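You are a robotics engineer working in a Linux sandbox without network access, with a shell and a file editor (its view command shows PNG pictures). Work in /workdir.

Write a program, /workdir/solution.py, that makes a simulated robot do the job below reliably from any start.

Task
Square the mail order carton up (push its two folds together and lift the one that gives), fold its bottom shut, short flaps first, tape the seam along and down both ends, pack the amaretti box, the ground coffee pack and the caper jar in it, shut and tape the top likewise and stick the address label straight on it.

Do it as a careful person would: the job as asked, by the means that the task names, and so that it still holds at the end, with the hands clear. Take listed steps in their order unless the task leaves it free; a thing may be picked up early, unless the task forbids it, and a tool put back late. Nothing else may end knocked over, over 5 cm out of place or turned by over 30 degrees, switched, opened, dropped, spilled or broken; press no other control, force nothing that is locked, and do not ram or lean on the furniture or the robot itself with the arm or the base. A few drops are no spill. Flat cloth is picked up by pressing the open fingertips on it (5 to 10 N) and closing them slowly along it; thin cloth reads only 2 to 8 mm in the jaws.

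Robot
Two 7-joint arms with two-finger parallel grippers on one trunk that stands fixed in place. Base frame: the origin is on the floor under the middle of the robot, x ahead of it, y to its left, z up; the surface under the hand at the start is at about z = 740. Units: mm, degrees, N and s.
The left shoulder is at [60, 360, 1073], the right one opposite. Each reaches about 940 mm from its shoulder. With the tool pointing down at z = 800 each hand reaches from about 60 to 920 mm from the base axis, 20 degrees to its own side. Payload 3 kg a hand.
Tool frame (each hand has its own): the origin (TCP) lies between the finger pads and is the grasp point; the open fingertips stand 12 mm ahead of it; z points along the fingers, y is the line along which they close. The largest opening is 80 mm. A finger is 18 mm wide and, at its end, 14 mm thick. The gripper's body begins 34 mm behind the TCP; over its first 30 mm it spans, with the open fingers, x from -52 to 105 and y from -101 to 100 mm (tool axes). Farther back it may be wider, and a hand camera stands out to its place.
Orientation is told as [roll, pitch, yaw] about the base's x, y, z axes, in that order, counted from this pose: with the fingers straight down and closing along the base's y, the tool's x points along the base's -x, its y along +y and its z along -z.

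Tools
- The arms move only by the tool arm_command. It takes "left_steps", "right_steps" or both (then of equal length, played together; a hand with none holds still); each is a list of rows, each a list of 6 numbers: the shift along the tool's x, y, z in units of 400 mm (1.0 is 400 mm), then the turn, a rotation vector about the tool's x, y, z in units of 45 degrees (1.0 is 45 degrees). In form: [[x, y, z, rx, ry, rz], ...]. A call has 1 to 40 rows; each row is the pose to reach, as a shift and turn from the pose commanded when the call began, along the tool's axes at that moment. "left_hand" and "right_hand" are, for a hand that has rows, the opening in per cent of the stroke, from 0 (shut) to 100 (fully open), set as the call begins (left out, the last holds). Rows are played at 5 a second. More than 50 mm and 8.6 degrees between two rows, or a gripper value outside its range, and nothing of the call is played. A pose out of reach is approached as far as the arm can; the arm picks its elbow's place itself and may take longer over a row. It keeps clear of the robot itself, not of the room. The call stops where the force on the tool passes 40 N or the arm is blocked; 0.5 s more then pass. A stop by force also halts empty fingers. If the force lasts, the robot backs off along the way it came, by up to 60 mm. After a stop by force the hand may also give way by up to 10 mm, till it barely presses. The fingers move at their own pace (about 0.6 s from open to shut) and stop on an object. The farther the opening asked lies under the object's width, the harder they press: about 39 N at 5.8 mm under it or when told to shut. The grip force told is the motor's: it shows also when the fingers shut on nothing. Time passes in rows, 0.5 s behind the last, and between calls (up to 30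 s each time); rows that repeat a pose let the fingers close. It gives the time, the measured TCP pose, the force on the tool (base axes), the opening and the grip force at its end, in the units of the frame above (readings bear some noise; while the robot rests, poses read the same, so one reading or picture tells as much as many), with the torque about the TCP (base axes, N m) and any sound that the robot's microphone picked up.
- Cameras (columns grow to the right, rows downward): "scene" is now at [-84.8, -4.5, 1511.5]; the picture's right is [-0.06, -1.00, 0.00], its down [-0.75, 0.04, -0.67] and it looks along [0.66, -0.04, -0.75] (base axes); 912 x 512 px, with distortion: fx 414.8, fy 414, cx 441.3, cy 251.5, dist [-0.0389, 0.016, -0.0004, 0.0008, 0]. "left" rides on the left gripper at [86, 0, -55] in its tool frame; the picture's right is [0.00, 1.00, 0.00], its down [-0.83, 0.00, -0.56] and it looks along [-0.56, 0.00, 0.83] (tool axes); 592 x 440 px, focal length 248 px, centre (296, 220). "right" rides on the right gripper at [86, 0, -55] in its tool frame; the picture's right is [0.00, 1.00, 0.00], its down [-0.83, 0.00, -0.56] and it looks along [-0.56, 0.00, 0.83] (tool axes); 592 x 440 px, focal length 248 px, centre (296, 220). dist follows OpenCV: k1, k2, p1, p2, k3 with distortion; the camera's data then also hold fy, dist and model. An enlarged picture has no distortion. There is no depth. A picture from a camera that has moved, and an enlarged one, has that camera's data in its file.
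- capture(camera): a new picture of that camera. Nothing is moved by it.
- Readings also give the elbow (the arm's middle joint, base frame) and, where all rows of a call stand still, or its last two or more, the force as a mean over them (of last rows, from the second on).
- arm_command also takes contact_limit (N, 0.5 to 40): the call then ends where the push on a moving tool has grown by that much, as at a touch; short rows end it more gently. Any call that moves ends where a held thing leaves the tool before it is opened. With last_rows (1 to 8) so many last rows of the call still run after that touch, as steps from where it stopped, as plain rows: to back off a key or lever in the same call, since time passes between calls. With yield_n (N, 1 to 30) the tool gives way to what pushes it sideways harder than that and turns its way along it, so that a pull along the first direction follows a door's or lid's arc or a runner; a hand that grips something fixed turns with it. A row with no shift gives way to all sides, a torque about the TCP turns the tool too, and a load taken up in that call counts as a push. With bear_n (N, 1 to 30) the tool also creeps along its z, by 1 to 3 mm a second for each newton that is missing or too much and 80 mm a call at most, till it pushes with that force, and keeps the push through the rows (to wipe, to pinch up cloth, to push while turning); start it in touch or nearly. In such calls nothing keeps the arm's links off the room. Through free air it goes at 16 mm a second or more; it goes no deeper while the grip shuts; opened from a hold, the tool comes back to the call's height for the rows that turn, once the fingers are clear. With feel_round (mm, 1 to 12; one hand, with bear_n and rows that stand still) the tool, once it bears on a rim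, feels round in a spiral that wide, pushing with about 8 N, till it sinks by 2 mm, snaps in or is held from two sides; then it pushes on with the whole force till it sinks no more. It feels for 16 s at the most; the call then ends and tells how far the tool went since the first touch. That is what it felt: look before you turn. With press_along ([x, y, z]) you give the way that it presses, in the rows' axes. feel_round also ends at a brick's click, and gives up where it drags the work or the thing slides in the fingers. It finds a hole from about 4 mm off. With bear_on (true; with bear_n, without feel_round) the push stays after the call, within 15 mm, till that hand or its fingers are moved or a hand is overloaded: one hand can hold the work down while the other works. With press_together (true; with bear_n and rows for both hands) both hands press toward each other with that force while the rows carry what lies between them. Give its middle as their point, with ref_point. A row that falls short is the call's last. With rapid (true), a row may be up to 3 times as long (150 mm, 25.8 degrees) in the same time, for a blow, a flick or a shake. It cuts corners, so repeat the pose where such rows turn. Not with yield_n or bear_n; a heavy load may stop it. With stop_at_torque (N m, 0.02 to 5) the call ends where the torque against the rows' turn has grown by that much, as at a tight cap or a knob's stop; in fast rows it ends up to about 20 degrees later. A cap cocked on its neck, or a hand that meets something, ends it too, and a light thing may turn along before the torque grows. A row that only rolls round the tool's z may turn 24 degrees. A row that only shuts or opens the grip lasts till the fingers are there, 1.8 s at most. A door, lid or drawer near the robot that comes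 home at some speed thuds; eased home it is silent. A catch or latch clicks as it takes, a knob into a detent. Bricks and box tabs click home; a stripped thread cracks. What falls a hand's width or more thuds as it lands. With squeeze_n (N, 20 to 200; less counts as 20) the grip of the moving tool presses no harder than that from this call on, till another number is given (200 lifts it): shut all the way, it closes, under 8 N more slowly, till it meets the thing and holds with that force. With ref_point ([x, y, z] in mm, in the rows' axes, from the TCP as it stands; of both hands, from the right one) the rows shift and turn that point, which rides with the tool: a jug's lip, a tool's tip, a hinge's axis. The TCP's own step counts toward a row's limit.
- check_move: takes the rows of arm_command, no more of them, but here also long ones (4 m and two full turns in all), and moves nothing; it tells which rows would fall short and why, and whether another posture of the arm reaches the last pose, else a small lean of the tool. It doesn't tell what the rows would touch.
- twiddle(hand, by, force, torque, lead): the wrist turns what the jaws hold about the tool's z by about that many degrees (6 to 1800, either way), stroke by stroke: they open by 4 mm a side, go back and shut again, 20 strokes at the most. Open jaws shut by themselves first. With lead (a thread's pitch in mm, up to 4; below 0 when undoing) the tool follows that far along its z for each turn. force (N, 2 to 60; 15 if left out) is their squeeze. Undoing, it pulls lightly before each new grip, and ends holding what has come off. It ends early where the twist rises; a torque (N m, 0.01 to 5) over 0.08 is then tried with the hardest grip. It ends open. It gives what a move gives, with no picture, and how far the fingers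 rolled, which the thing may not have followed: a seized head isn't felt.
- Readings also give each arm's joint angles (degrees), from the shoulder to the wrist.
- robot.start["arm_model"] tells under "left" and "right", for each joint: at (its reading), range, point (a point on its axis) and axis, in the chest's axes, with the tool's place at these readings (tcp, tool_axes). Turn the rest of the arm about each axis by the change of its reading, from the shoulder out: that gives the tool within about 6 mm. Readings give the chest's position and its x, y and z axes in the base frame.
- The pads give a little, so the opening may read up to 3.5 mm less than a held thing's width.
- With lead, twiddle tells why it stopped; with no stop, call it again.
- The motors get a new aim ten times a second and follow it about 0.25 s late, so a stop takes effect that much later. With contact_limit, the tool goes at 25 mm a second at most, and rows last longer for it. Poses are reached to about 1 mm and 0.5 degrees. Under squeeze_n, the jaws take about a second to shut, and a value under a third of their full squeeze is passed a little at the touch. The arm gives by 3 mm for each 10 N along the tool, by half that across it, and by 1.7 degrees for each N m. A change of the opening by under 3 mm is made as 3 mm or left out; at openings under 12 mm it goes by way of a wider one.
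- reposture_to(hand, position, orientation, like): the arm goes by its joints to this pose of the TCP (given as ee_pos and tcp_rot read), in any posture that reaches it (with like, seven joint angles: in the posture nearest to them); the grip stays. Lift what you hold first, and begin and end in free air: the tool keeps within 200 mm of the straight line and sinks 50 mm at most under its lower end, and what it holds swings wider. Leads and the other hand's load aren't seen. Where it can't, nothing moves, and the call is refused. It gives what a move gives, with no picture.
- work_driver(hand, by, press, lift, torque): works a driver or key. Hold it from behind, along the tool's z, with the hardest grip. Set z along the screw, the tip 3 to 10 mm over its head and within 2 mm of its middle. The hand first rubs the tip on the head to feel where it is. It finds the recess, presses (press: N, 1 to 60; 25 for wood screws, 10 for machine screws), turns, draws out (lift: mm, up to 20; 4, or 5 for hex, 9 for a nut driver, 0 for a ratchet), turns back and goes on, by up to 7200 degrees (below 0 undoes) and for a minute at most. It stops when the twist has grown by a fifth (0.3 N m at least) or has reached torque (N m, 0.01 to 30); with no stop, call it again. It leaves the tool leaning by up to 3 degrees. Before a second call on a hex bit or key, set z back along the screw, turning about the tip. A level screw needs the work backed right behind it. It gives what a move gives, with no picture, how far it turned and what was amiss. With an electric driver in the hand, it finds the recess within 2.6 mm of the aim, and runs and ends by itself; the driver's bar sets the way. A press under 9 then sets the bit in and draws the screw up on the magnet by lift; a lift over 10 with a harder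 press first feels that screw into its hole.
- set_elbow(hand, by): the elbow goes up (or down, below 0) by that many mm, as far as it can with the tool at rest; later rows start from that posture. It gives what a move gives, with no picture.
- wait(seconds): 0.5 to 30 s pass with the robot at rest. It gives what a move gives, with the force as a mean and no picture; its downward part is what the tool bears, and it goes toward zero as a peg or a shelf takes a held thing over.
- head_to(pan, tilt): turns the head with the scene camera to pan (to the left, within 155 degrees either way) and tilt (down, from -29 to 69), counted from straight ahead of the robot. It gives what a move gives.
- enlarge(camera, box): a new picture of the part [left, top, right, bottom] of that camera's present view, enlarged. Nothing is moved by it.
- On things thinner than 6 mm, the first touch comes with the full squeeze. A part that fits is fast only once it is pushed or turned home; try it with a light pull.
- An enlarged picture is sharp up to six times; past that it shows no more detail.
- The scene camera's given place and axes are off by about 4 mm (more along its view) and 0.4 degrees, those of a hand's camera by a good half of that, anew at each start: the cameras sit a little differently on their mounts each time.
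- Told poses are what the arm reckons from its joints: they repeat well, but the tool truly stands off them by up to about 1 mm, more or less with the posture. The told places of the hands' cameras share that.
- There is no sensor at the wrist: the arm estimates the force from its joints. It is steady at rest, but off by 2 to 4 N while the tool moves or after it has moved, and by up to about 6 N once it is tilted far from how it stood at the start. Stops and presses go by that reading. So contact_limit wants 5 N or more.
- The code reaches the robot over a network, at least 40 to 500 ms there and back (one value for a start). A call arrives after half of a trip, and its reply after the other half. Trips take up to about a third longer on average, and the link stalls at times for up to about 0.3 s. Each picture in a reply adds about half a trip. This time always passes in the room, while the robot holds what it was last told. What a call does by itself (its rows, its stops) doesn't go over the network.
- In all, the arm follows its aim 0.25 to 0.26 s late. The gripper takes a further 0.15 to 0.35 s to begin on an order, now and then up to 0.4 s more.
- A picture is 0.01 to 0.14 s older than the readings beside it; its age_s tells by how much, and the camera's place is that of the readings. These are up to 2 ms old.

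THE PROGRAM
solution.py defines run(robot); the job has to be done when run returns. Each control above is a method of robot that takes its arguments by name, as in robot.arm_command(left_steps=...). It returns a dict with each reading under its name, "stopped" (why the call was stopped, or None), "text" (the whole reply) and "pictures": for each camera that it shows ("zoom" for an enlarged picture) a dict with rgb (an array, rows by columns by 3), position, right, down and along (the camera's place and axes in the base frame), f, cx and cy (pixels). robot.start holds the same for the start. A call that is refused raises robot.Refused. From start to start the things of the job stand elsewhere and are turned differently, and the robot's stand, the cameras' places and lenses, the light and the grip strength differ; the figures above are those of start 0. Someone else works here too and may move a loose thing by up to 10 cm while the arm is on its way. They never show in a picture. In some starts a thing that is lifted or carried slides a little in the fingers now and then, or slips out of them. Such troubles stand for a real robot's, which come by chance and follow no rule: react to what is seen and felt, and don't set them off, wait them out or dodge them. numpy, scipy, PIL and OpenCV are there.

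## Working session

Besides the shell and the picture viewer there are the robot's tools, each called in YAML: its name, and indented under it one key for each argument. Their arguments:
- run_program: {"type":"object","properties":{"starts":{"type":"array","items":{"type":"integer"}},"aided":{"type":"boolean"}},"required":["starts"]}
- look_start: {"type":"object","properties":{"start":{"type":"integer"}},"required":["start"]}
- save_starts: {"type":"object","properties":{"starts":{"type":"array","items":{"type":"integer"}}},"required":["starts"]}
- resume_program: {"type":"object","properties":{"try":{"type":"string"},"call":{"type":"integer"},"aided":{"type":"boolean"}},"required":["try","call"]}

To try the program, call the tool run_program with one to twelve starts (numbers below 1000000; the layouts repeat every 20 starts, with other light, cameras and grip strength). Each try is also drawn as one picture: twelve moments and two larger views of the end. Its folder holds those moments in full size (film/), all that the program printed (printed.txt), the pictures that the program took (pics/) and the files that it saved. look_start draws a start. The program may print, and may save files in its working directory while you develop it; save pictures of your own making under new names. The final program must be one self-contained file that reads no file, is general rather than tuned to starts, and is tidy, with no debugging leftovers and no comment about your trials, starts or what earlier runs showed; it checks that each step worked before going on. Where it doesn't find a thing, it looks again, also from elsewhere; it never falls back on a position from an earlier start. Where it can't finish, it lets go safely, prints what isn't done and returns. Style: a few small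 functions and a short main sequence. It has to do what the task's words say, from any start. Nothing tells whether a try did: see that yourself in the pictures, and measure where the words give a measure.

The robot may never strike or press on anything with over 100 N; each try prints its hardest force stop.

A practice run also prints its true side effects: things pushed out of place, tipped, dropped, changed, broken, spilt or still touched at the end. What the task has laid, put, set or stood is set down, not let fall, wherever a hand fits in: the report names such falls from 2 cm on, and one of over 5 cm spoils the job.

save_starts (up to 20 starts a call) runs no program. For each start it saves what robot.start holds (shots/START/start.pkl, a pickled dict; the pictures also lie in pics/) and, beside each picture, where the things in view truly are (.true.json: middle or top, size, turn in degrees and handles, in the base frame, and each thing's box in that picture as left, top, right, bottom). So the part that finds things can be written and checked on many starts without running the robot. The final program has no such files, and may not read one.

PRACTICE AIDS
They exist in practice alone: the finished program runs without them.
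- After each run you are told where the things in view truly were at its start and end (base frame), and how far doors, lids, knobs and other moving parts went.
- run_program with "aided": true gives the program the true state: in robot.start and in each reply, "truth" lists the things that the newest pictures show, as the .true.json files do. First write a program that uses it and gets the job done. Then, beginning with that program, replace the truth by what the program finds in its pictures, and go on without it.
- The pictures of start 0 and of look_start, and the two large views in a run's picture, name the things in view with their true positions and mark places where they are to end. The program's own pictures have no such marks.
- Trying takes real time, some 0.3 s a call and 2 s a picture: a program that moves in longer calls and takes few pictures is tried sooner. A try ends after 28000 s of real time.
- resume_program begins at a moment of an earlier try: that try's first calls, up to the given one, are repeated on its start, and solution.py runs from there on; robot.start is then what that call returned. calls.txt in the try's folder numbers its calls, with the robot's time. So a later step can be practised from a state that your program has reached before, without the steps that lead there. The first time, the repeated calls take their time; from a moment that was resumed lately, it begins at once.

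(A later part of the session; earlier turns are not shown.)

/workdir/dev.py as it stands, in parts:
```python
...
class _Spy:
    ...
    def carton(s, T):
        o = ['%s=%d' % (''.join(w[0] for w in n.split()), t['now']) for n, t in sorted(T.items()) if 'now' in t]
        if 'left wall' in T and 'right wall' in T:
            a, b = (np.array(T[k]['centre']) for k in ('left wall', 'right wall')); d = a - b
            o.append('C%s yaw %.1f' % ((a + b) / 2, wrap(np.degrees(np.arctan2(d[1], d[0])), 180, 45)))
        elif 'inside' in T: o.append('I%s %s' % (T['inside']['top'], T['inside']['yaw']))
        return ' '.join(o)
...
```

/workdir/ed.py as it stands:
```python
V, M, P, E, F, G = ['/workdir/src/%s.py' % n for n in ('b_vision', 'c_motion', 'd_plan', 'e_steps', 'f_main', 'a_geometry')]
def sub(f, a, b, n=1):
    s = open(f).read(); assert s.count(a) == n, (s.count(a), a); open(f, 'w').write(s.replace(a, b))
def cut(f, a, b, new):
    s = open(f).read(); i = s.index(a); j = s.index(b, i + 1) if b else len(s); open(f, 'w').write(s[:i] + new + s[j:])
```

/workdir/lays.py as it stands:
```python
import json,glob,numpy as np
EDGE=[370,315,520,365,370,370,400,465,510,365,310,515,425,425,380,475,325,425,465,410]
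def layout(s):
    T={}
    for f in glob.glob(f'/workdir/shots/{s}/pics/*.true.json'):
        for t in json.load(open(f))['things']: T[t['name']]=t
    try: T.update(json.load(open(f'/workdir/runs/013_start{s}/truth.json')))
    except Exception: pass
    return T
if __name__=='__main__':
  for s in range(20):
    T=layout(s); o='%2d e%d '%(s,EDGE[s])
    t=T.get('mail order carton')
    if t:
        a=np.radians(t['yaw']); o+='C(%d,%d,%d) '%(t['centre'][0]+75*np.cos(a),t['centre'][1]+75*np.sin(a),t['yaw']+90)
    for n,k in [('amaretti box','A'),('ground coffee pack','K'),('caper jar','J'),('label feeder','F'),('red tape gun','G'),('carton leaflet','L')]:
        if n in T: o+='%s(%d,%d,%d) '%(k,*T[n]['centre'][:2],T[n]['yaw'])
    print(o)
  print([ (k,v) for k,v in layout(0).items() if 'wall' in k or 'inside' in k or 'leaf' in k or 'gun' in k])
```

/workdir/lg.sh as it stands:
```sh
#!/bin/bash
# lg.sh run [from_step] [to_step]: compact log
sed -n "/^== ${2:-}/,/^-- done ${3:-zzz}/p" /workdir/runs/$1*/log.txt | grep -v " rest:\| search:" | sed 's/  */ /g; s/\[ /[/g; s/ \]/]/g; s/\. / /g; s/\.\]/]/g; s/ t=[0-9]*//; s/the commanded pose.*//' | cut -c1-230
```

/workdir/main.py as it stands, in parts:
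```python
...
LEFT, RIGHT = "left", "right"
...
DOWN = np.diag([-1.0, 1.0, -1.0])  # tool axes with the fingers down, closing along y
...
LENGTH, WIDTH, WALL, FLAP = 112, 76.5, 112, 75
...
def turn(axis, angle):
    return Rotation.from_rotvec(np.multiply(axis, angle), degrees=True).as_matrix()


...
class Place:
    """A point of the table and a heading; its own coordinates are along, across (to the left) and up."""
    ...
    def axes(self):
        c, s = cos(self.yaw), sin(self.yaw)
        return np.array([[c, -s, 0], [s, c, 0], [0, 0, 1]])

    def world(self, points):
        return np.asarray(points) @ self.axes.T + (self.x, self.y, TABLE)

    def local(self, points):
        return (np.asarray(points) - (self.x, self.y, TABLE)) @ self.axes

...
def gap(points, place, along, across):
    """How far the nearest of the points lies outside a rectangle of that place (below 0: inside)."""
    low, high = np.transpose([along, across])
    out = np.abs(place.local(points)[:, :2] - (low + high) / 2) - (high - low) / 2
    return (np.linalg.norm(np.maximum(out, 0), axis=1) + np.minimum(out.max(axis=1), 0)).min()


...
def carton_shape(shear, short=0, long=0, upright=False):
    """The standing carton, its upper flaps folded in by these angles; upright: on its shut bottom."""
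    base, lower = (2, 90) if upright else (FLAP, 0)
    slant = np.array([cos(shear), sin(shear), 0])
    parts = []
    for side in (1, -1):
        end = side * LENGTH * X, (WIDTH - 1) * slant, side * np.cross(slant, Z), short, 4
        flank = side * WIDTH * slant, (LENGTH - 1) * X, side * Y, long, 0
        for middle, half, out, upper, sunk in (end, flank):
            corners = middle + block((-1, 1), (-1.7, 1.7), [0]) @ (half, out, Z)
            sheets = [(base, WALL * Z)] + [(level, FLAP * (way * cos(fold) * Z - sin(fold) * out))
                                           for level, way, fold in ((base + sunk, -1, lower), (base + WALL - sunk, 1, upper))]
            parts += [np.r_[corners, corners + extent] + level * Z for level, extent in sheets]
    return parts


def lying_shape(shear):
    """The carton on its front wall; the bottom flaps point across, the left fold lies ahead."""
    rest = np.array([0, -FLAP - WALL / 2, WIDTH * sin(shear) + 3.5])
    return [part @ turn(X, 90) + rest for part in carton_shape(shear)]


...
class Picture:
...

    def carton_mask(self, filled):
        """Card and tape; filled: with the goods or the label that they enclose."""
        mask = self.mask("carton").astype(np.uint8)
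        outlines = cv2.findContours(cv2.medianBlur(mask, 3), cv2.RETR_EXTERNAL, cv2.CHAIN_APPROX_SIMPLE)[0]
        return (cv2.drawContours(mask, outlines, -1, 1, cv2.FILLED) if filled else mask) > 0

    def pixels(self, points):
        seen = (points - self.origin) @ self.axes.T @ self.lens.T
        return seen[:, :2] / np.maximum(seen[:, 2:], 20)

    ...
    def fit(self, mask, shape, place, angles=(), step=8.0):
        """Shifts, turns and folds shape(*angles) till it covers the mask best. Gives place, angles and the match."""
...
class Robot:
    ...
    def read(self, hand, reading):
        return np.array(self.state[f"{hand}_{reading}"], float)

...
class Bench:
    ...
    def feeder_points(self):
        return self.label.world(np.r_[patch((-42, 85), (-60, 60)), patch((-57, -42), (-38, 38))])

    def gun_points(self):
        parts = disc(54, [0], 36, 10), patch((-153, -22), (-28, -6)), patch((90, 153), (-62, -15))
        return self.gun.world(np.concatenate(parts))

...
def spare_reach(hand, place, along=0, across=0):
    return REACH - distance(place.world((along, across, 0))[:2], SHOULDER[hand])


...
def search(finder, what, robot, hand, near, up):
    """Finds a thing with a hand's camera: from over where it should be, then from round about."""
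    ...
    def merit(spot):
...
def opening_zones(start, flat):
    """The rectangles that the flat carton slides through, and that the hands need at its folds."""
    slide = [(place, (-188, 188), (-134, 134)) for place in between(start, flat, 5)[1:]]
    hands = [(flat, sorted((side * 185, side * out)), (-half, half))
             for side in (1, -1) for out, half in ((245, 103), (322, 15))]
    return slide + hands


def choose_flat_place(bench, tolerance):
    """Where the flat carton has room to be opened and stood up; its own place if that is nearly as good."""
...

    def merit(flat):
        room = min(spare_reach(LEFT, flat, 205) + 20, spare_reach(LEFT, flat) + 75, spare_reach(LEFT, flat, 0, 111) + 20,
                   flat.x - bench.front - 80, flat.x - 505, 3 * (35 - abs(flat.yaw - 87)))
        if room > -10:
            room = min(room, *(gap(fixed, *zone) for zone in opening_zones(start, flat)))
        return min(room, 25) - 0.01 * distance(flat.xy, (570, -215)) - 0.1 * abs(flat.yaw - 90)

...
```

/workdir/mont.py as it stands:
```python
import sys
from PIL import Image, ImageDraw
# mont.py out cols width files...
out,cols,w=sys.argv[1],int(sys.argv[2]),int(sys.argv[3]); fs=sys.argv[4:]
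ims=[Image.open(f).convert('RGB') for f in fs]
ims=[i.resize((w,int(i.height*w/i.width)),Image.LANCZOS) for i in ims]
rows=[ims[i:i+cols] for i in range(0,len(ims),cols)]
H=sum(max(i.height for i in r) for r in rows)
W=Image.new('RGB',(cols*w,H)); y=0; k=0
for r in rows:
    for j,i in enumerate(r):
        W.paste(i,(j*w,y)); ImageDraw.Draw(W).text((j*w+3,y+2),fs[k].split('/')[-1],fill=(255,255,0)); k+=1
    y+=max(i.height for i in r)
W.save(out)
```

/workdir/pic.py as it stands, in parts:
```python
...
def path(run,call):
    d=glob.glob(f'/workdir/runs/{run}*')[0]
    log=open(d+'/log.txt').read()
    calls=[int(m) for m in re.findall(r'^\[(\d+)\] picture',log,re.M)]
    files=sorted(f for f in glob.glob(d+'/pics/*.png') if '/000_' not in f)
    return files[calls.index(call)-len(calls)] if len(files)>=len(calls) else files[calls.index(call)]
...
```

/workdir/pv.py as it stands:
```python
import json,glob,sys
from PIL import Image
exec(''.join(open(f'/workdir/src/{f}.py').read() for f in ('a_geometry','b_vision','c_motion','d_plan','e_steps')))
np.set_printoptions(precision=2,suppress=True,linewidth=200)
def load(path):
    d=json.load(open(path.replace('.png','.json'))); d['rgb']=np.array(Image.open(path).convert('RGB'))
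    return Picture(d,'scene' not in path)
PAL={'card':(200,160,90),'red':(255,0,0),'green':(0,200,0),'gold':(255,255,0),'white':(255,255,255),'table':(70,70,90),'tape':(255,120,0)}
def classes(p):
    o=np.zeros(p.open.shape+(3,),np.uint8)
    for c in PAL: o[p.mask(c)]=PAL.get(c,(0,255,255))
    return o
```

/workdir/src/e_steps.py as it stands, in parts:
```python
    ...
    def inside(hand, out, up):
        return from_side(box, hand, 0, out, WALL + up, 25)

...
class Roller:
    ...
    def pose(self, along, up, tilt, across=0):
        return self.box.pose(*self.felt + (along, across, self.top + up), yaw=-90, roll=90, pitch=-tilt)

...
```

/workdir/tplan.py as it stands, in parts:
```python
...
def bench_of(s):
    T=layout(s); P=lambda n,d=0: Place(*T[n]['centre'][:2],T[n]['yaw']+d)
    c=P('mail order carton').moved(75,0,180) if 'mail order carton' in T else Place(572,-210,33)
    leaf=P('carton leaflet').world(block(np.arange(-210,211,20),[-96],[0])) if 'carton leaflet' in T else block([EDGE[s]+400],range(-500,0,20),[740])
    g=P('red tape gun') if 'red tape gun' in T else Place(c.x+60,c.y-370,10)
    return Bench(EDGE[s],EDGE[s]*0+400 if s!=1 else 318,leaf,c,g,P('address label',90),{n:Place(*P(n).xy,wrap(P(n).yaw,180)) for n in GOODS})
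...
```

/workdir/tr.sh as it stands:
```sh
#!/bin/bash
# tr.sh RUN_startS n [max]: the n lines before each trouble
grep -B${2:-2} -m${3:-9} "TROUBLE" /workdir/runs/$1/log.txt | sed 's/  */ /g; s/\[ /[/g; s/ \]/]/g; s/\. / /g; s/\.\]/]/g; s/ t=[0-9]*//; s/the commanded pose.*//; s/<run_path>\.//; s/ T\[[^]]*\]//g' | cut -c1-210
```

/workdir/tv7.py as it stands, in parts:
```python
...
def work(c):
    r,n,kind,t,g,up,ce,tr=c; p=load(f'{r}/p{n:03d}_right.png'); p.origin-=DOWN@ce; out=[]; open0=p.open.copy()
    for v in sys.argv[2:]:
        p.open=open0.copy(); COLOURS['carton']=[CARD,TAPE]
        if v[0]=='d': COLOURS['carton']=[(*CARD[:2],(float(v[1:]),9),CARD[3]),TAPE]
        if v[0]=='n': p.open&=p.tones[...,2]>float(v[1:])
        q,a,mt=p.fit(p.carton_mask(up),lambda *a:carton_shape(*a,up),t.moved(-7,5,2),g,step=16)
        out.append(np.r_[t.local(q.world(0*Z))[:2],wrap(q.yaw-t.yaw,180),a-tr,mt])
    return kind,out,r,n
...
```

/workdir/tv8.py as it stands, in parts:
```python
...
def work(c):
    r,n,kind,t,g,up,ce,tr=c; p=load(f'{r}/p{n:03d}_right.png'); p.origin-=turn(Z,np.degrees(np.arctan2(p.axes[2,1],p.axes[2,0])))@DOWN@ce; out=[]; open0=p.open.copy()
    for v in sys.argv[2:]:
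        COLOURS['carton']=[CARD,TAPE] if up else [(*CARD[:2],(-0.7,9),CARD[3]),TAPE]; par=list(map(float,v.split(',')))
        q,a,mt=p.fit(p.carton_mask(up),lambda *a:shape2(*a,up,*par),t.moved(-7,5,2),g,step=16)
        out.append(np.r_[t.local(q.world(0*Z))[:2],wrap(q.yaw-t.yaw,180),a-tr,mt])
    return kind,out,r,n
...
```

```bash
cd /workdir && python3 - <<'EOF'
from ed import *
sub(G,"end = side * LENGTH * X, (WIDTH - 1) * slant,","end = side * (LENGTH - 2) * X, (WIDTH - 4) * slant,")
sub(G,"flank = side * WIDTH * slant, (LENGTH - 1) * X,","flank = side * WIDTH * slant, (LENGTH - 3.5) * X,")
cut(V,"    def carton_mask","    def pixels",'''    def carton_mask(self, has_bottom):
        """Card and tape, with all that they enclose if it has a bottom, else without the shaded table inside."""
        mask = self.mask("carton").astype(np.uint8)
        if not has_bottom:
            return (mask > 0) & (self.tones[:, :, 2] > -0.7)
        outlines = cv2.findContours(cv2.medianBlur(mask, 3), cv2.RETR_EXTERNAL, cv2.CHAIN_APPROX_SIMPLE)[0]
        return cv2.drawContours(mask, outlines, -1, 1, cv2.FILLED) > 0

''')
sub('/workdir/tv7.py',"p.origin-=DOWN@ce;","p.origin-=turn(Z,np.degrees(np.arctan2(p.axes[2,1],p.axes[2,0])))@DOWN@ce;")
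EOF
python3 tv7.py 'runs/074_start*' same | paste - - | cut -c1-150
cat > tv9.py <<'EOF'
# refits the lying, tipped, held and flat sightings of a run with the present code
from pv import *
import re,pickle
for r in sorted(glob.glob(sys.argv[1])):
    log=open(r+'/log.txt').read(); ce=pickle.load(open(r+'/after_make_room.pkl','rb'))['camera_error']['right']; o=''
    for part in log.split('\n== ')[1:]:
        step=part.split('\n')[0]
        for m in re.finditer(r'\[(\d+)\] picture right [^\n]*\n\s+(saw carton|held at|saw flat carton) \((\S+) (\S+) (\S+)\) (\[.*?\])?.*?match (\S+)',part):
            p=load(f'{r}/p{int(m[1]):03d}_right.png'); p.origin-=turn(Z,np.degrees(np.arctan2(p.axes[2,1],p.axes[2,0])))@DOWN@ce; t=Place(*map(float,m.group(3,4,5)))
            a=list(map(float,(m[6] or '[]')[1:-1].split())); up=step=='tape_top'
            if m[2]=='held at': k='H'; q,b,mt=p.fit(p.carton_mask(up),lambda:carton_shape(90,90,90,up),t)
            elif m[2]=='saw flat carton':
                if step!='open_carton': continue
                k='F'; q,b,mt=p.fit(p.mask('card'),lambda:lying_shape(2),t)
            elif len(a)==1 and step!='turn_over': k='L'; q,b,mt=max([p.fit(p.carton_mask(False),lying_shape,t,[x],step=16) for x in (2,20,35)],key=lambda f:f[2])
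            else: continue
            d=t.local(q.world(0*Z)); o+=' %s%.0f,%.0f%s %.2f>%.2f'%(k,d[0],d[1],'(%.0f>%.0f)'%(a[0],b[0]) if a else '',float(m[7]),mt)
    print(r[9:],o)
EOF
python3 tv9.py 'runs/074_start[235][5678]'
```

```text
UP 90 0 -52 10	  same   mean  1.2 -0.0  0.2|  5  -2  -2  max  3.1  2.3  0.8|  6   9   7  min 0.96 074_start45:262
UP 90 0 0 10	  same   mean  0.1 -0.3 -0.1|  5  -1   0  max  1.3  2.4  0.4|  6   3   1  min 0.97 074_start26:242
UP 90 92 40 10	  same   mean -0.5  1.0  0.6|  4   5   1  max  1.7  2.2  0.8|  5  14   5  min 0.95 074_start27:337
UP 90 92 90 9	  same   mean -0.3  0.2  0.1|  5   3   1  max  1.1  1.3  0.4|  5   3  12  min 0.97 074_start58:455
dn 28 0 0 11	  same   mean -1.9 -1.5  1.4|  0  -3  -1  max  5.4  3.0  2.0|  2   4   5  min 0.94 074_start30:45
dn 80 0 0 11	  same   mean  0.7 -0.6  0.2|  1  -2  -1  max  3.1  4.2  0.8|  1   3   2  min 0.89 074_start51:147
dn 90 0 0 11	  same   mean -0.1 -1.6 -0.1|  0  -2   0  max  2.1  3.0  0.4|  0   3   1  min 0.87 074_start28:77
dn 90 92 0 11	  same   mean  1.1 -1.3  0.3|  1   2  -1  max  2.4  6.0  1.1|  1   4   2  min 0.92 074_start51:157
dn 90 92 40 10	  same   mean  0.3  0.3  0.1|  1   3   1  max  1.6  1.7  0.8|  1   6   2  min 0.95 074_start26:115
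dn 90 92 90 10	  same   mean  0.2  0.1  0.2|  1  -2  -6  max  1.3  1.8  0.8|  1   8  10  min 0.97 074_start26:214
start26  L2,-0(2>4) 0.98>0.99 F0,0 0.98>0.98 L-0,-1(49>47) 0.98>0.98 L-0,-0(49>48) 0.98>0.98 L-1,-0(48>47) 0.98>0.98 H-0,2 0.91>0.91 H2,-2 0.91>0.91 H1,-1 0.91>0.91 H0,-2 0.91>0.91
start27  L1,0(4>5) 0.98>0.99 F0,0 0.98>0.98 L-0,0(35>35) 0.98>0.98 L0,0(35>36) 0.99>0.98 H2,-2 0.91>0.92 H1,-2 0.93>0.93
start28  L1,0(4>6) 0.98>0.99 F0,0 0.98>0.97 L-1,-0(41>41) 0.99>0.97 L-1,0(41>40) 0.99>0.97 H1,-0 0.92>0.90 H1,-1 0.92>0.92 H1,-1 0.93>0.92 H0,-3 0.92>0.92
start35  L1,1(2>4) 0.98>0.99 F-0,-0 0.98>0.98 L-1,-0(42>40) 0.98>0.99 L-0,-0(42>41) 0.98>0.99
start37  L1,1(2>3) 0.98>0.99 F-1,-0 0.98>0.99 L-1,-0(42>41) 0.97>0.98 L-0,0(42>41) 0.97>0.98 H0,-2 0.91>0.92 H2,-2 0.92>0.91
start58  L1,0(2>4) 0.98>0.99 F-0,-0 0.98>0.98 F-0,-0 0.97>0.97 L0,0(22>23) 0.98>0.99 L0,0(22>23) 0.98>0.99 H1,-2 0.91>0.92 H0,-1 0.91>0.92
```

```bash
cd /workdir && python3 - <<'EOF'
import glob,re
from pv import *
rows=[]
for f in sorted(glob.glob('runs/0[67]*_start*/log.txt')):
    log=open(f).read()
    if '== stand_carton_up' not in log: continue
    part=log.split('== stand_carton_up')[1].split('\n== ')[0]
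    m=re.search(r'saw carton \((\S+) (\S+) (\S+)\) \[(\S+?)\s*\]',part)
    if not m: continue
    c=Place(*map(float,m.group(1,2,3))); p=c.pose(-5,171,0,yaw=180,roll=-55); w=p[0]-p[1][:,2]*250
    rows.append((round(w[0]),round(w[1]),f[5:-8],c.x,c.y,c.yaw,m[4],'TROUBLE' in part))
for r in sorted(rows)[:22]: print(r)
EOF
cat scan_extra.py | head -40; ./lg.sh 074_start24 make_room make_room | grep "saw flat"
```

```text
(134, -254, '074_start24', 508.3, -217.3, 94.8, '36.5', True)
(155, -210, '074_start30', 530.0, -189.3, 92.4, '39.2', False)
(158, -227, '073_start36', 533.6, -250.5, 85.7, '34.4', False)
(160, -227, '072_start16', 535.1, -249.9, 85.7, '34.1', False)
(161, -245, '070_start14', 537.3, -248.2, 88.8, '34.9', False)
(161, -230, '070_start16', 536.2, -248.8, 86.3, '35.2', False)
(164, -276, '069_start10', 530.0, -191.2, 102.2, '33.3', False)
(166, -270, '073_start39', 541.3, -275.9, 88.4, '37.4', False)
(166, -201, '062_start0', 541.7, -217.4, 86.7, '35.6', False)
(168, -260, '072_start19', 544.0, -265.3, 88.4, '36.8', False)
(171, -98, '074_start45', 546.8, -117.7, 86.3, '41.6', False)
(172, -163, '072_start0', 535.5, -257.2, 74.7, '41.6', False)
(175, -135, '065_start5', 550.7, -122.5, 91.2, '29.9', False)
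(176, -149, '073_start20', 535.9, -255.7, 72.7, '40.4', False)
(178, -196, '070_start12', 553.3, -206.5, 87.7, '34.6', False)
(180, -149, '074_start26', 555.3, -173.2, 85.6, '48.3', False)
(182, -330, '065_start4', 519.6, -165.0, 115.3, '34.8', False)
(182, -239, '065_start6', 558.0, -243.0, 88.6, '44.1', False)
(186, -205, '074_start29', 561.5, -198.5, 90.3, '38.9', False)
(187, -199, '069_start9', 562.3, -193.7, 90.1, '38.9', False)
(194, -141, '070_start17', 525.1, -319.2, 61.0, '26.1', False)
(202, -205, '070_start13', 577.6, -206.5, 89.0, '32.3', False)
def run(controls):
    import re
    robot = Robot(controls); robot.rest(LEFT, RIGHT)
    def chk(paths):
        kw = {}
        for h, poses in paths.items():
            p0, a0 = robot.aim[h]
            kw[h + '_steps'] = [np.r_[(p - p0) @ a0 / 400, rotvec(a0.T @ a) / 45].tolist() for p, a in poses]
        try: return controls.check_move(**kw)['text'].split('clock:')[0]
        except Exception as e: return 'REFUSED ' + str(e)
    def stages(box):
        S = {}
        for name, m in (('shortN', -1), ('shortM', 1)):
            S[name] = {h: [from_side(box, h, m * SIDE[h] * (e + 54), o, z, 18) for e, z, o in [(130, 313, 120), (130, 288, 3), (130, 225, 3), (70, 214, 3), (92, 146, 3), (90, 293, 3), (130, 213, 3), (130, 150, 3), (62, 96, 3)]] for h in SIDE}
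        for rim in (187, 112):
            def gun(along, up, tilt, across=0):
                return propped(offset(box.pose(along, across, rim + 2 + up, yaw=-90, roll=90, pitch=-tilt), tool=(181, 34, 0)))
            hold, hold2 = box.pose(-70, 0, rim + 11), from_side(box, LEFT, 30, 52, rim + 1, 40)
            up = box.pose(-70, 170, rim + 100)
            S['tape%d' % rim] = {RIGHT: [gun(*p) for p in [(100,90,30,-250),(150,10,10,-150),(145,-48,0),(116,-48,0),(110,10,10),(70,10,10),(70,10,10),(-80,10,12),(-136,-4,15),(-136,-10,45),(-141,-10,72),(-120,-49,72),(-122,-50,42),(-128,-50,27),(-150,-30,27,-70)]],
                                 LEFT: [box.pose(-70, 0, rim + 130)] + [hold] * 5 + [up, up] + [hold2] * 7}
            S['long%d' % rim] = {h: [from_side(box, h, 0, 190, rim + 110, 40)] + [on_long_flap(box, h, rim, f) for f in (-70 * (rim < 150), 45, 92)] for h in SIDE}
        o = Place(0, 0)
        def Q(h, g, hs, axes, a):
            t = box.axes @ turn(Y, a)
            return box.world((0, 0, hs[0] * cos(a) + hs[1] * sin(a) + 12)) + t @ (g[0], SIDE[h] * 92, g[1]), t @ axes
        S['turn'] = {h: [from_side(box, h, -68, 170, 290, 40)] + [Q(h, (-68, 75), (94.7, 114), from_side(o, h, 0, 0, 0, 82)[1], a) for a in (0, 45, 90)]
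                     + [Q(h, (-15.5, 68), (114, 94.7), turn(Y, -90) @ from_side(o, h, 0, 0, 0, 78)[1] @ turn(Z, 180), a) for a in (0, 45, 90)] for h in SIDE}
        S['pack'] = {LEFT: [box.pose(52, 15, 230), box.pose(60, 15, 77), box.pose(3, -41, 230, -90), box.pose(3, -41, 69, -90), box.pose(-40, 15, 230, -179), box.pose(-57, 15, 77, -179), box.pose(0, 76, 263, -179)]}
        S['label'] = {RIGHT: [box.pose(-60, -60, 320, yaw=90), Place(725, 44, -10).pose(-55, 0, 77, yaw=90, pitch=-55)] + [box.pose(a, -36, 114 + u, yaw=90, pitch=-30) for a, u in ((10, 140), (-40, 30), (-56, 30))] + [box.pose(110, 0, 337, 170)]}
        return S
    out = {}
    for x, yaws, ys in ((490, (20, 26, 32), (-140, -170, -200, -230)), (520, (20, 26, 32), (-110, -140, -170, -200)), (550, (20, 26, 32), (-110, -140, -170, -200)), (580, (14, 20, 26), (-110, -140, -170)), (610, (10, 16, 22), (-80, -110, -140))):
        for yaw in yaws:
            for y in ys:
                for n, paths in stages(Place(x, y, yaw)).items(): out['%s %d %d %d' % (n, x, yaw, y)] = chk(paths)
    _json.dump(out, open('chk.json', 'w'))
 saw flat carton (611.5 -270.1 108.7) err 1.0 -1.2 -0.3 match 0.98
 saw flat carton (611.0 -270.2 108.6) err 0.6 -1.3 -0.4 match 0.98
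 saw flat carton (611.8 -270.6 108.6) err 1.4 -1.7 -0.4 match 0.98
 saw flat carton (526.0 -230.7 92.4) err -0.9 -1.8 -0.6 match 0.98
 saw flat carton (510.3 -226.3 95.1) err 0.8 -1.6 0.1 match 0.98
```

```bash
cd /workdir && python3 - <<'EOF'
from ed import *
sub(P,"flat.x - bench.front - 80, flat.x - 505, 3 * (35 - abs(flat.yaw - 87)))","flat.x - bench.front - 80, wrist[0] - 155, 3 * (35 - abs(flat.yaw - 87)))")
sub(P,'''    def merit(flat):
''','''    def merit(flat):
        wrist = flat.world((0, 376, 0))  # as the left hand takes the carton by its bottom flap
''')
EOF
cat > tflat.py <<'EOF'
exec(open('tplan.py').read().split("if __name__")[0])
import pickle,glob
for s in range(20):
    b=bench_of(s); fs=sorted(f for f in glob.glob('runs/0[6-9]*_start*/after_make_room.pkl') if int(f.split('start')[1].split('/')[0])%20==s)
    if fs: d=pickle.load(open(fs[-1],'rb')); b.leaflet=d['leaflet']; b.gun=Place(*d['gun']); b.label=Place(*d['label'])
    f=choose_flat_place(b,1); fixed=np.concatenate([b.feeder_points(),b.gun_points(),b.leaflet]); gaps=[int(gap(fixed,*z)) for z in opening_zones(b.carton,f)]
    print(s,'(%d,%d,%d)->(%d,%d,%d)'%(b.carton.x,b.carton.y,b.carton.yaw,f.x,f.y,f.yaw),'slide',min(gaps[:4]),'hands',min(gaps[4:]),'reach',int(spare_reach(LEFT,f,205)+20),int(spare_reach(LEFT,f)+75),int(spare_reach(LEFT,f,0,111)+20),'front',int(f.x-b.front-80),'wrist',int(f.world((0,376,0))[0]-155))
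EOF
python3 tflat.py; ./tr.sh 074_start26 3 1;  ./tr.sh 074_start28 3 1
```

```text
0 (572,-210,33)->(540,-255,75) slide 31 hands 24 reach 118 69 100 front 90 wrist 21
1 (551,-433,113)->(555,-300,60) slide 42 hands 28 reach 27 25 70 front 160 wrist 74
2 (672,-243,71)->(630,-210,90) slide 37 hands 36 reach 118 43 63 front 30 wrist 99
3 (560,-202,113)->(560,-202,113) slide 27 hands 57 reach 232 97 70 front 115 wrist 59
4 (610,-268,109)->(525,-255,80) slide 14 hands 0 reach 145 78 101 front 75 wrist 0
5 (562,-160,60)->(540,-75,110) slide 32 hands 23 reach 318 202 190 front 90 wrist 31
6 (596,-286,73)->(555,-225,95) slide 26 hands 55 reach 184 83 86 front 75 wrist 25
7 (624,-275,75)->(570,-285,85) slide 27 hands 30 reach 107 27 44 front 25 wrist 40
8 (663,-272,95)->(615,-210,90) slide 91 hands 64 reach 130 54 72 front 25 wrist 84
9 (560,-210,90)->(560,-210,90) slide 94 hands 31 reach 175 91 104 front 115 wrist 29
10 (498,-106,96)->(555,-210,100) slide 26 hands 31 reach 206 95 90 front 165 wrist 29
11 (732,-413,64)->(630,-210,90) slide 28 hands 101 reach 118 43 63 front 35 wrist 99
12 (715,-290,81)->(570,-225,85) slide 29 hands 29 reach 144 73 94 front 65 wrist 40
13 (726,-211,85)->(570,-210,90) slide 39 hands 25 reach 167 85 99 front 65 wrist 39
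14 (612,-246,98)->(555,-300,65) slide 38 hands 29 reach 44 25 66 front 95 wrist 59
15 (635,-303,79)->(585,-255,90) slide 33 hands 43 reach 128 41 53 front 30 wrist 54
16 (535,-258,86)->(570,-225,95) slide 83 hands 25 reach 172 73 78 front 165 wrist 40
17 (589,-297,109)->(525,-255,100) slide 21 hands 0 reach 199 78 67 front 20 wrist 0
18 (610,-284,88)->(570,-270,90) slide 26 hands 46 reach 131 39 49 front 25 wrist 39
19 (554,-284,77)->(555,-285,95) slide 36 hands 29 reach 145 36 35 front 65 wrist 25
[41] push_folds_together:836 l p[567.2 -24.1 755.1] r[0 -9 -94] F[0.6 3.5 3.2] o59.3 g0 e1249 | r p[540 -387.7 839.8] r[0 -10 86] F[-0.3 -3.6 0.3] o60.0 g0 e1359 
[42] push_folds_together:837 l p[567.2 -24.1 755.2] r[0 -9 -94] F[0.5 3.1 3.7] o59.3 g0 e1249 | r p[539.9 -387.6 839.9] r[0 -10 86] F[-0.4 -4 0.5] o60.0 g0 e1359 
[43] push_folds_together:846 l p[569.1 -24.9 772.5] r[2 -19 -94] F[-1.8 -5.4 27.6] o59.3 g0 e1256 | r p[546.8 -283.1 904.3] r[0 -10 86] F[-0.9 -3.6 1.7] o60.0 g0 e1377 
!! TROUBLE OutOfReach: a pose is out of reach
[93] picture right bbf=-2 btf=0 bw=99 fbf=0 ftf=1 lbf=0 lw=80 rbf=0 rtf=0 rw=80 C[614.5 -111.5 871] yaw 18.4 
 saw carton (617.0 -111.2 18.1) [81.8 -1.2 -3.1] match 0.92
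[94] stroke_short_flaps:947 l p[437.9 -143.1 1045.2] r[0 -18 -72] F[-1.1 1.5 -0.8] o80.0 g0 e1374 | r p[792.9 -62.2 1037.9] r[0 -18 108] F[-0.9 -0.9 2.1] o80.0 g0 e1152 
!! TROUBLE OutOfReach: a pose is out of reach
```

```bash
cd /workdir && ./lg.sh 074_start26 make_room open_carton | sed 's/ T\[[^]]*\]//g' | grep -v "carrying\|set_down\|pick_good" | cut -c1-190 | head -40; ls runs/074_start26/p04*.png
```

```text
== make_room
[9] picture right bbf=0 btf=0 bw=178 fbf=0 ftf=0 lbf=0 ltf=0 lw=2 rbf=0 I[570.0, -200.0, 818.0] -107.0 
 saw flat carton (596.4 -288.4 73.2) err 0.3 -1.6 0.2 match 0.98
[12] picture left bbf=0 btf=0 bw=178 fbf=0 ftf=0 lbf=0 ltf=0 lw=2 rbf=0 I[570.0, -200.0, 818.0] -107.0 
 saw amaretti box (521.2 37.4 56.2) err -0.8 0.4 0.2 match 0.97
[14] picture left bbf=0 btf=0 bw=178 fbf=0 ftf=0 lbf=0 ltf=0 lw=2 rbf=0 I[570.0, -200.0, 818.0] -107.0 
[20] park_good:770 l p[610.2 99.6 880.3] r[0 0 -90] F[1.6 -1.8 -2.5] o50.5 g12 e1323 
[27] picture right bbf=0 btf=0 bw=178 fbf=0 ftf=0 lbf=0 ltf=0 lw=2 rbf=0 I[570.0, -200.0, 818.0] -107.0 
 saw flat carton (596.9 -288.2 73.1) err 0.9 -1.5 0.1 match 0.98
[28] slide_flat_carton:807 r p[590.6 -308.8 780.2] r[0 0 73] F[0 0.7 0] o80.2 g0 e1310 
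[29] slide_flat_carton:808 r p[590.9 -308.5 764.7] r[0 0 73] F[-0.4 0.1 1.5] o80.2 g0 e1302 
[30] slide_flat_carton:811 r p[543 -230.9 764.9] r[0 0 92] F[-0.6 -4.5 9.3] o80.2 g0 e1313 
[31] slide_flat_carton:812 r p[540.9 -229.6 841.1] r[0 0 92] F[-0.5 1.3 0.3] o80.2 g0 e1355 
[33] picture right bbf=0 btf=0 bw=178 fbf=0 ftf=0 lbf=0 ltf=0 lw=2 rbf=0 I[507.0, -140.0, 818.0] -94.0 
 saw flat carton (552.0 -218.9 85.9) err 1.2 -1.1 -0.1 match 0.98
-- done make_room at call 33
== open_carton
[35] picture right bbf=0 btf=0 bw=178 fbf=0 ftf=0 lbf=0 ltf=0 lw=2 rbf=0 I[507.0, -140.0, 818.0] -94.0 
 saw carton (551.2 -219.9 86.2) [2] match 0.98
[37] picture right bbf=0 btf=0 bw=178 fbf=0 ftf=0 lbf=0 ltf=0 lw=2 rbf=0 I[507.0, -140.0, 818.0] -94.0 
 saw flat carton (551.5 -219.5 85.9) err 0.8 -1.7 -0.1 match 0.98
[38] push_folds_together:833 l p[565.2 -15.9 831.1] r[0 -10 -94] F[-0.2 0.7 0.5] o59.3 g0 e1297 | r p[537.2 -424.4 832.7] r[0 -10 86] F[0.7 1 -0.5] o60.0 g0 e1355 
[39] push_folds_together:834 l p[566.2 -13.7 772] r[0 -10 -94] F[-0.2 0.3 0.6] o59.3 g0 e1263 | r p[536.8 -424.6 775.8] r[0 -10 86] F[-0.9 1.3 1.3] o60.0 g0 e1324 
[40] push_folds_together:835 l p[567.7 -24.3 755] r[0 -9 -94] F[-1.4 21.5 6.3] o59.3 g0 e1248 | r p[538.7 -411.5 777.8] r[0 -10 86] F[-2.1 -19.6 1.4] o60.0 g0 e1325 
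[41] push_folds_together:836 l p[567.2 -24.1 755.1] r[0 -9 -94] F[0.6 3.5 3.2] o59.3 g0 e1249 | r p[540 -387.7 839.8] r[0 -10 86] F[-0.3 -3.6 0.3] o60.0 g0 e1359 
[42] push_folds_together:837 l p[567.2 -24.1 755.2] r[0 -9 -94] F[0.5 3.1 3.7] o59.3 g0 e1249 | r p[539.9 -387.6 839.9] r[0 -10 86] F[-0.4 -4 0.5] o60.0 g0 e1359 
[43] push_folds_together:846 l p[569.1 -24.9 772.5] r[2 -19 -94] F[-1.8 -5.4 27.6] o59.3 g0 e1256 | r p[546.8 -283.1 904.3] r[0 -10 86] F[-0.9 -3.6 1.7] o60.0 g0 e1377 
!! TROUBLE <run_path>.OutOfReach: a pose is out of reach
[44] picture scene bbf=0 btf=0 bw=79 fbf=0 ftf=0 lbf=0 ltf=0 lw=100 rbf=0 rw=100 C[556 -171 827.5] yaw 85.9 
[45] let_go:482 l p[569 -24.9 772.7] r[2 -19 -94] F[-3 -6.5 27.7] o71.4 g0 e1256 
[46] let_go:483 l p[567.6 -3 810.7] r[0 -24 -94] F[0.7 -0.6 -1] o71.4 g0 e1280 
[47] let_go:482 r p[547.3 -282.7 904.4] r[0 -10 86] F[0.8 0.1 2.5] o71.8 g0 e1378 
[48] let_go:483 r p[547 -290.5 961.6] r[0 -10 86] F[-0.6 0.5 -0.9] o71.8 g0 e1389 
[52] picture right bbf=0 btf=0 bw=132 fbf=0 ftf=0 lbf=0 ltf=0 lw=47 rbf=0 rw=47 C[555 -173 799] yaw 85.9 
 saw carton (554.8 -172.5 85.9) [48.6] match 0.98
[54] picture right bbf=0 btf=0 bw=132 fbf=0 ftf=0 lbf=0 ltf=0 lw=47 rbf=0 rw=47 C[555 -173 799] yaw 85.9 
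 saw carton (555.3 -172.7 85.9) [48.8] match 0.98
-- done open_carton at call 54
runs/074_start26/p044_scene.png
```

```bash
cd /workdir && python3 mont.py v/m.png 2 800 runs/074_start26/p044_scene.png runs/074_start26/p037_right.png
```

```text
(no output)
```

```bash
cd /workdir && for s in 074_start28 074_start42 074_start51 073_start22 073_start31; do ./lg.sh $s fold_short_bottom_flaps fold_short_bottom_flaps | sed 's/ T\[[^]]*\]//g; s/ o[0-9.]* g[0-9]*//g' | grep "stroke_short_flaps:9[0-9]*" | head -3; echo; done; ./lg.sh 074_start28 tape_top | sed 's/ T\[[^]]*\]//g' | grep -v "push\|_pu" | sed -n 10,36p | cut -c1-200
```

```text
[94] stroke_short_flaps:947 l p[437.9 -143.1 1045.2] r[0 -18 -72] F[-1.1 1.5 -0.8] e1374 | r p[792.9 -62.2 1037.9] r[0 -18 108] F[-0.9 -0.9 2.1] e1152 
[105] stroke_short_flaps:947 l p[438.8 -152.7 1041.1] r[0 -18 -72] F[0.4 0.1 0.3] e1370 | r p[792.2 -61.3 1038.5] r[0 -18 108] F[-1.6 -2.4 1.5] e1155 
[106] stroke_short_flaps:948 l p[439.5 -163.1 976] r[0 -18 -72] F[0 -0.8 -0.2] e1352 | r p[793.8 -58.9 976.2] r[0 -18 108] F[-0.6 -1.8 1.6] e1171 

[122] stroke_short_flaps:947 l p[440.7 -162 1040.9] r[0 -18 -72] F[0.1 0.2 -0.3] e1368 | r p[791.2 -61.4 1040] r[0 -18 108] F[-0.7 1.8 -0.7] e1163 
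[123] stroke_short_flaps:948 l p[440 -165.7 977.2] r[0 -18 -72] F[1.8 1.3 -0.6] e1352 | r p[793.1 -60.8 977.2] r[0 -18 108] F[2.1 2.2 -0.1] e1176 
[124] stroke_short_flaps:950 l p[478.1 -152.5 896.9] r[0 -18 -72] F[4.3 0.6 0.2] e1318 | r p[755 -73.1 897.9] r[0 -18 108] F[-4.5 0 1.7] e1218 

[150] stroke_short_flaps:947 l p[437.4 -167.5 1041.6] r[0 -18 -70] F[1.3 0.4 -0.8] e1367 | r p[789 -67 1039.3] r[0 -18 109] F[-0.2 -0.5 -0.6] e1175 
[151] stroke_short_flaps:948 l p[438.2 -174.8 975.8] r[0 -18 -70] F[0.8 -1.1 0.2] e1349 | r p[789.7 -66.5 977.3] r[0 -18 109] F[0.2 -0.2 0.5] e1185 
[152] stroke_short_flaps:950 l p[477.6 -161 897.7] r[0 -18 -71] F[4.1 2 0.8] e1315 | r p[752.1 -78.6 897.7] r[0 -18 109] F[-2.8 -0.5 0.2] e1225 

[139] stroke_short_flaps:940 l p[439.7 -169.1 1038.9] r[0 -18 -71] F[1.1 1.1 -0.5] e1359 | r p[791.9 -64.2 1039.8] r[0 -18 109] F[-2.4 -0.3 -1] e1153 
[140] stroke_short_flaps:941 l p[440 -168.9 976] r[0 -18 -71] F[0.7 1.3 -0.2] e1342 | r p[792.2 -63.3 976.8] r[0 -18 109] F[0.7 1.2 -0.3] e1171 
[141] stroke_short_flaps:943 l p[478.2 -155.3 897] r[0 -18 -71] F[5.6 2.7 -0.3] e1303 | r p[754.3 -75.9 897.5] r[0 -18 109] F[-2.5 -1 0.1] e1207 

[152] stroke_short_flaps:940 l p[433.9 -165.1 1039.2] r[0 -18 -72] F[-0.3 1.6 0.5] e1365 | r p[789.8 -64.6 1037.1] r[0 -18 108] F[-1 0.3 -2.2] e1183 
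[153] stroke_short_flaps:941 l p[433.2 -165.1 976.8] r[0 -18 -72] F[-0.8 2.9 1.3] e1349 | r p[790.2 -64.5 975.4] r[0 -18 108] F[-0.5 -0.7 -1.9] e1189 
[154] stroke_short_flaps:943 l p[473.8 -151 898.5] r[0 -18 -72] F[5.3 2.3 -0.6] e1313 | r p[752.5 -77 895.7] r[0 -18 108] F[-8.6 -0.6 1.3] e1223 

[361] hold_long_flaps:1120 l p[552.4 -125.7 866.6] r[0 0 13] F[-0.6 -1.3 9.1] o33.3 g0 e1260 
[362] hold_long_flaps:1121 r p[686.9 -266.6 1043.3] r[0 0 103] F[0.6 -0.3 0.4] o80.0 g0 e1354 
[363] picture right bbf=90 btf=89 bw=92 fbf=90 ftf=90 lbf=89 ltf=89 lw=87 rbf=89 rtf=89 I[616.0, -112.0, 748.0] 12.0 
 held at (620.5 -107.2 11.6) match 0.92
[365] picture right bbf=90 btf=89 bw=92 fbf=90 ftf=90 lbf=89 ltf=89 lw=87 rbf=89 rtf=89 I[616.0, -112.0, 748.0] 12.0 
 saw tape gun (751.4 -616.1 10.2) match 0.62
[366] grasp_gun:1055 r p[713.9 -638.8 829.6] r[0 -18 10] F[-0.7 0.4 0.4] o51.8 g0 e1253 
[367] grasp_gun:1056 r p[714.2 -638.5 769.5] r[0 -18 10] F[-1.7 -0.7 2.2] o51.8 g0 e1217 
[368] grasp_gun:1057 r p[714.3 -638.7 769.6] r[0 -18 10] F[-3.1 -0.6 3.8] o22.1 g40 e1218 
[369] picture right bbf=90 btf=89 bw=92 fbf=90 ftf=90 lbf=89 ltf=89 lw=87 rtf=89 I[616.0, -112.0, 748.0] 12.0 
 shows red 1.00 (10)
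[370] using_gun:1100 r p[714.1 -638.4 828.8] r[0 -18 10] F[0.8 1.3 -4.1] o22.1 g38 e1254 
[371] using_gun:1101 r p[714.5 -638.9 939.1] r[0 -18 10] F[-0.4 0.5 0.6] o0.0 g29 e1303 
!! TROUBLE <run_path>.Trouble: the arm was stopped: stopped in row 5 (right hand): the held thing left the tool; 
[372] picture scene bbf=90 btf=87 bw=92 fbf=90 ftf=87 lbf=89 ltf=89 lw=87 rtf=89 I[616.0, -112.0, 748.0] 12.0 
[373] let_go:482 l p[552.8 -126.5 872.8] r[0 0 12] F[-1 0.2 5.4] o46.1 g0 e1262 
[374] let_go:483 l p[552.9 -125.2 926.8] r[0 0 13] F[-0.8 -0.5 1] o46.4 g0 e1283 
[375] let_go:482 r p[714.6 -639 938.8] r[0 -18 10] F[-0.3 0.5 0.6] o12.2 g0 e1303 
[376] let_go:483 r p[701.1 -642.1 995.8] r[0 -18 10] F[1 1 1.4] o12.2 g0 e1327 
[380] picture right bbf=90 btf=47 bw=92 fbf=90 ftf=47 lbf=89 ltf=88 lw=87 rtf=88 rw=87 C[619.5 -111.5 797] yaw 12.1 
 saw carton (620.5 -110.0 12.8) [92.1 80.1 46.8] match 0.98
[382] hold_long_flaps:1116 l p[552.3 -126.1 936.1] r[0 0 13] F[0.1 -0.8 0.2] o80.0 g0 e1287 
[383] hold_long_flaps:1117 l p[551.8 -125.8 907.8] r[0 0 13] F[0.2 -0.7 1.1] o80.0 g0 e1278 
[384] hold_long_flaps:1120 l p[552.1 -125.7 904] r[0 0 13] F[0 -1.2 -0.2] o62.7 g0 e1276 
[385] hold_long_flaps:1120 l p[552.6 -126.2 898] r[0 0 13] F[-0.5 -0.3 4] o52.5 g0 e1272 
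[386] hold_long_flaps:1120 l p[552.5 -126.2 888.4] r[0 0 13] F[-0.6 0.5 2.9] o42.2 g0 e1270 
[387] hold_long_flaps:1120 l p[552.6 -126.6 879.6] r[0 0 13] F[-1.7 1.1 6.4] o37.1 g0 e1265 
```

```bash
cd /workdir && ls runs/074_start28/p3[7-9]*.png runs/074_start28/p4*.png | tr '\n' ' '; python3 mont.py v/m.png 3 600 runs/074_start28/p372_scene.png $(ls runs/074_start28/p39[2-9]_right.png runs/074_start28/p40[0-2]_right.png | head -5); python3 - <<'EOF'
import json
T=json.load(open('runs/074_start28/truth.json'))
for n in T:
    if int(n)>360 and 'red tape gun' in T[n]: print(n,T[n]['red tape gun'])
EOF
```

```text
runs/074_start28/p372_scene.png runs/074_start28/p380_right.png runs/074_start28/p390_right.png runs/074_start28/p392_right.png runs/074_start28/p394_right.png runs/074_start28/p396_right.png runs/074_start28/p398_right.png runs/074_start28/p400_right.png runs/074_start28/p401_scene.png runs/074_start28/p409_right.png runs/074_start28/p419_right.png runs/074_start28/p421_right.png runs/074_start28/p423_right.png runs/074_start28/p425_right.png runs/074_start28/p427_right.png runs/074_start28/p429_right.png runs/074_start28/p430_scene.png runs/074_start28/p437_scene.png 369 {'name': 'red tape gun', 'centre': [753.0, -615.0, 769.0], 'size': [307.0, 125.0, 58.0], 'yaw': 10.0, 'tilt': 0, 'foot_top_z': [740.0, 798.0], 'handles': [[664.0, -648.0, 769.0]]}
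372 {'name': 'red tape gun', 'centre': [734.0, -678.0, 767.0], 'size': [307.0, 125.0, 58.0], 'yaw': 39.0, 'tilt': 176, 'foot_top_z': [727.0, 808.0], 'handles': [[651.0, -723.0, 761.0]]}
```

View /workdir/v/m.png

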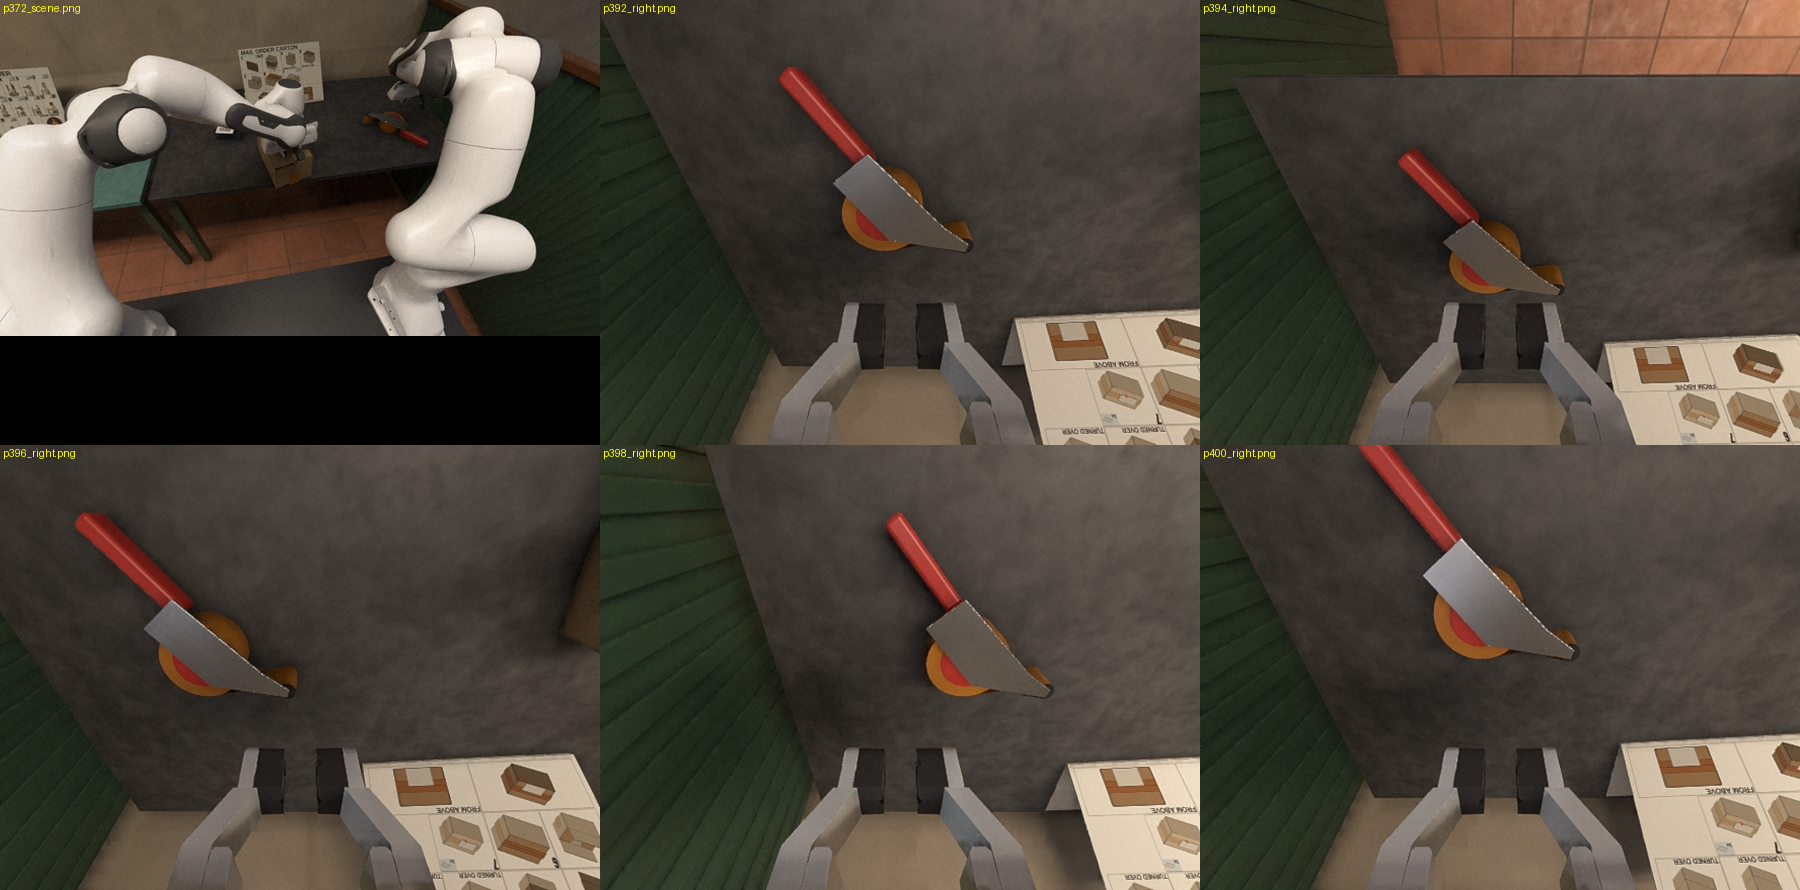

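```bash
cd /workdir && for f in $(grep -l "held thing left" runs/0[5-7]*_start*/log.txt); do d=$(dirname $f); python3 - $d <<'EOF'
import sys,re,json,os
d=sys.argv[1]; L=open(d+'/log.txt').read().split('\n')
T=json.load(open(d+'/truth.json')) if os.path.exists(d+'/truth.json') else {}
for i,l in enumerate(L):
    m=re.match(r'\[(\d+)\] (\w+):\d+ t=(\d+) (\w) p(\[.*?\]).*held thing left',l)
    if m:
        n=int(m[1]); o=''
        names=['red tape gun'] if m[4]=='r' and 'good' not in m[2] and 'carry' not in m[2] else ['amaretti box','ground coffee pack','caper jar']
        for name in names:
            a=[T[k][name] for k in T if int(k)<n and name in T[k]]; b=[T[k][name] for k in T if int(k)>n and name in T[k]]
            if a and b and a[-1]['centre']!=b[0]['centre']: o+=' %s %s y%d -> %s y%d tilt %d'%(name[:6],a[-1]['centre'],a[-1]['yaw'],b[0]['centre'],b[0]['yaw'],b[0]['tilt'])
        print(d[5:],n,m[2],m[4],re.sub(' +',' ',m[5]),o)
EOF
done
```

```text
(no output)
```

```bash
cd /workdir && cat > tslip.py <<'EOF'
import sys,re,json,os,glob
for f in sorted(glob.glob(sys.argv[1]+'/log.txt')):
    d=os.path.dirname(f); L=open(f).read().split('\n')
    T=json.load(open(d+'/truth.json')) if os.path.exists(d+'/truth.json') else {}
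    for i,l in enumerate(L):
        m=re.match(r'\[(\d+)\] (\w+):\d+ t=(\d+) (\w) p(\[.*?\]).*held thing left',l)
        if m:
            n=int(m[1]); o=''
            for name in ['red tape gun','amaretti box','ground coffee pack','caper jar']:
                a=[T[k][name] for k in T if int(k)<n and name in T[k]]; b=[T[k][name] for k in T if int(k)>n and name in T[k]]
                if a and b and max(abs(x-y) for x,y in zip(a[-1]['centre'],b[0]['centre']))>2: o+=' %s %s y%d -> %s y%d tilt %d'%(name[:6],a[-1]['centre'],a[-1]['yaw'],b[0]['centre'],b[0]['yaw'],b[0]['tilt'])
            print(d[5:],n,m[2],m[4],re.sub(' +',' ',m[5]),o)
EOF
python3 tslip.py 'runs/0[5-7]*'; grep -l "left the tool" runs/0[5-7]*/log.txt | tr '\n' ' '; grep -h "left the tool" runs/074_start28/log.txt | cut -c1-260
```

```text
runs/057_start1/log.txt runs/062_start2/log.txt runs/065_start4/log.txt runs/066_start5/log.txt runs/069_start8/log.txt runs/072_start15/log.txt runs/073_start38/log.txt runs/074_start28/log.txt !! TROUBLE <run_path>.Trouble: the arm was stopped: stopped in row 5 (right hand): the held thing left the tool; the commanded pose is now the measured one
```

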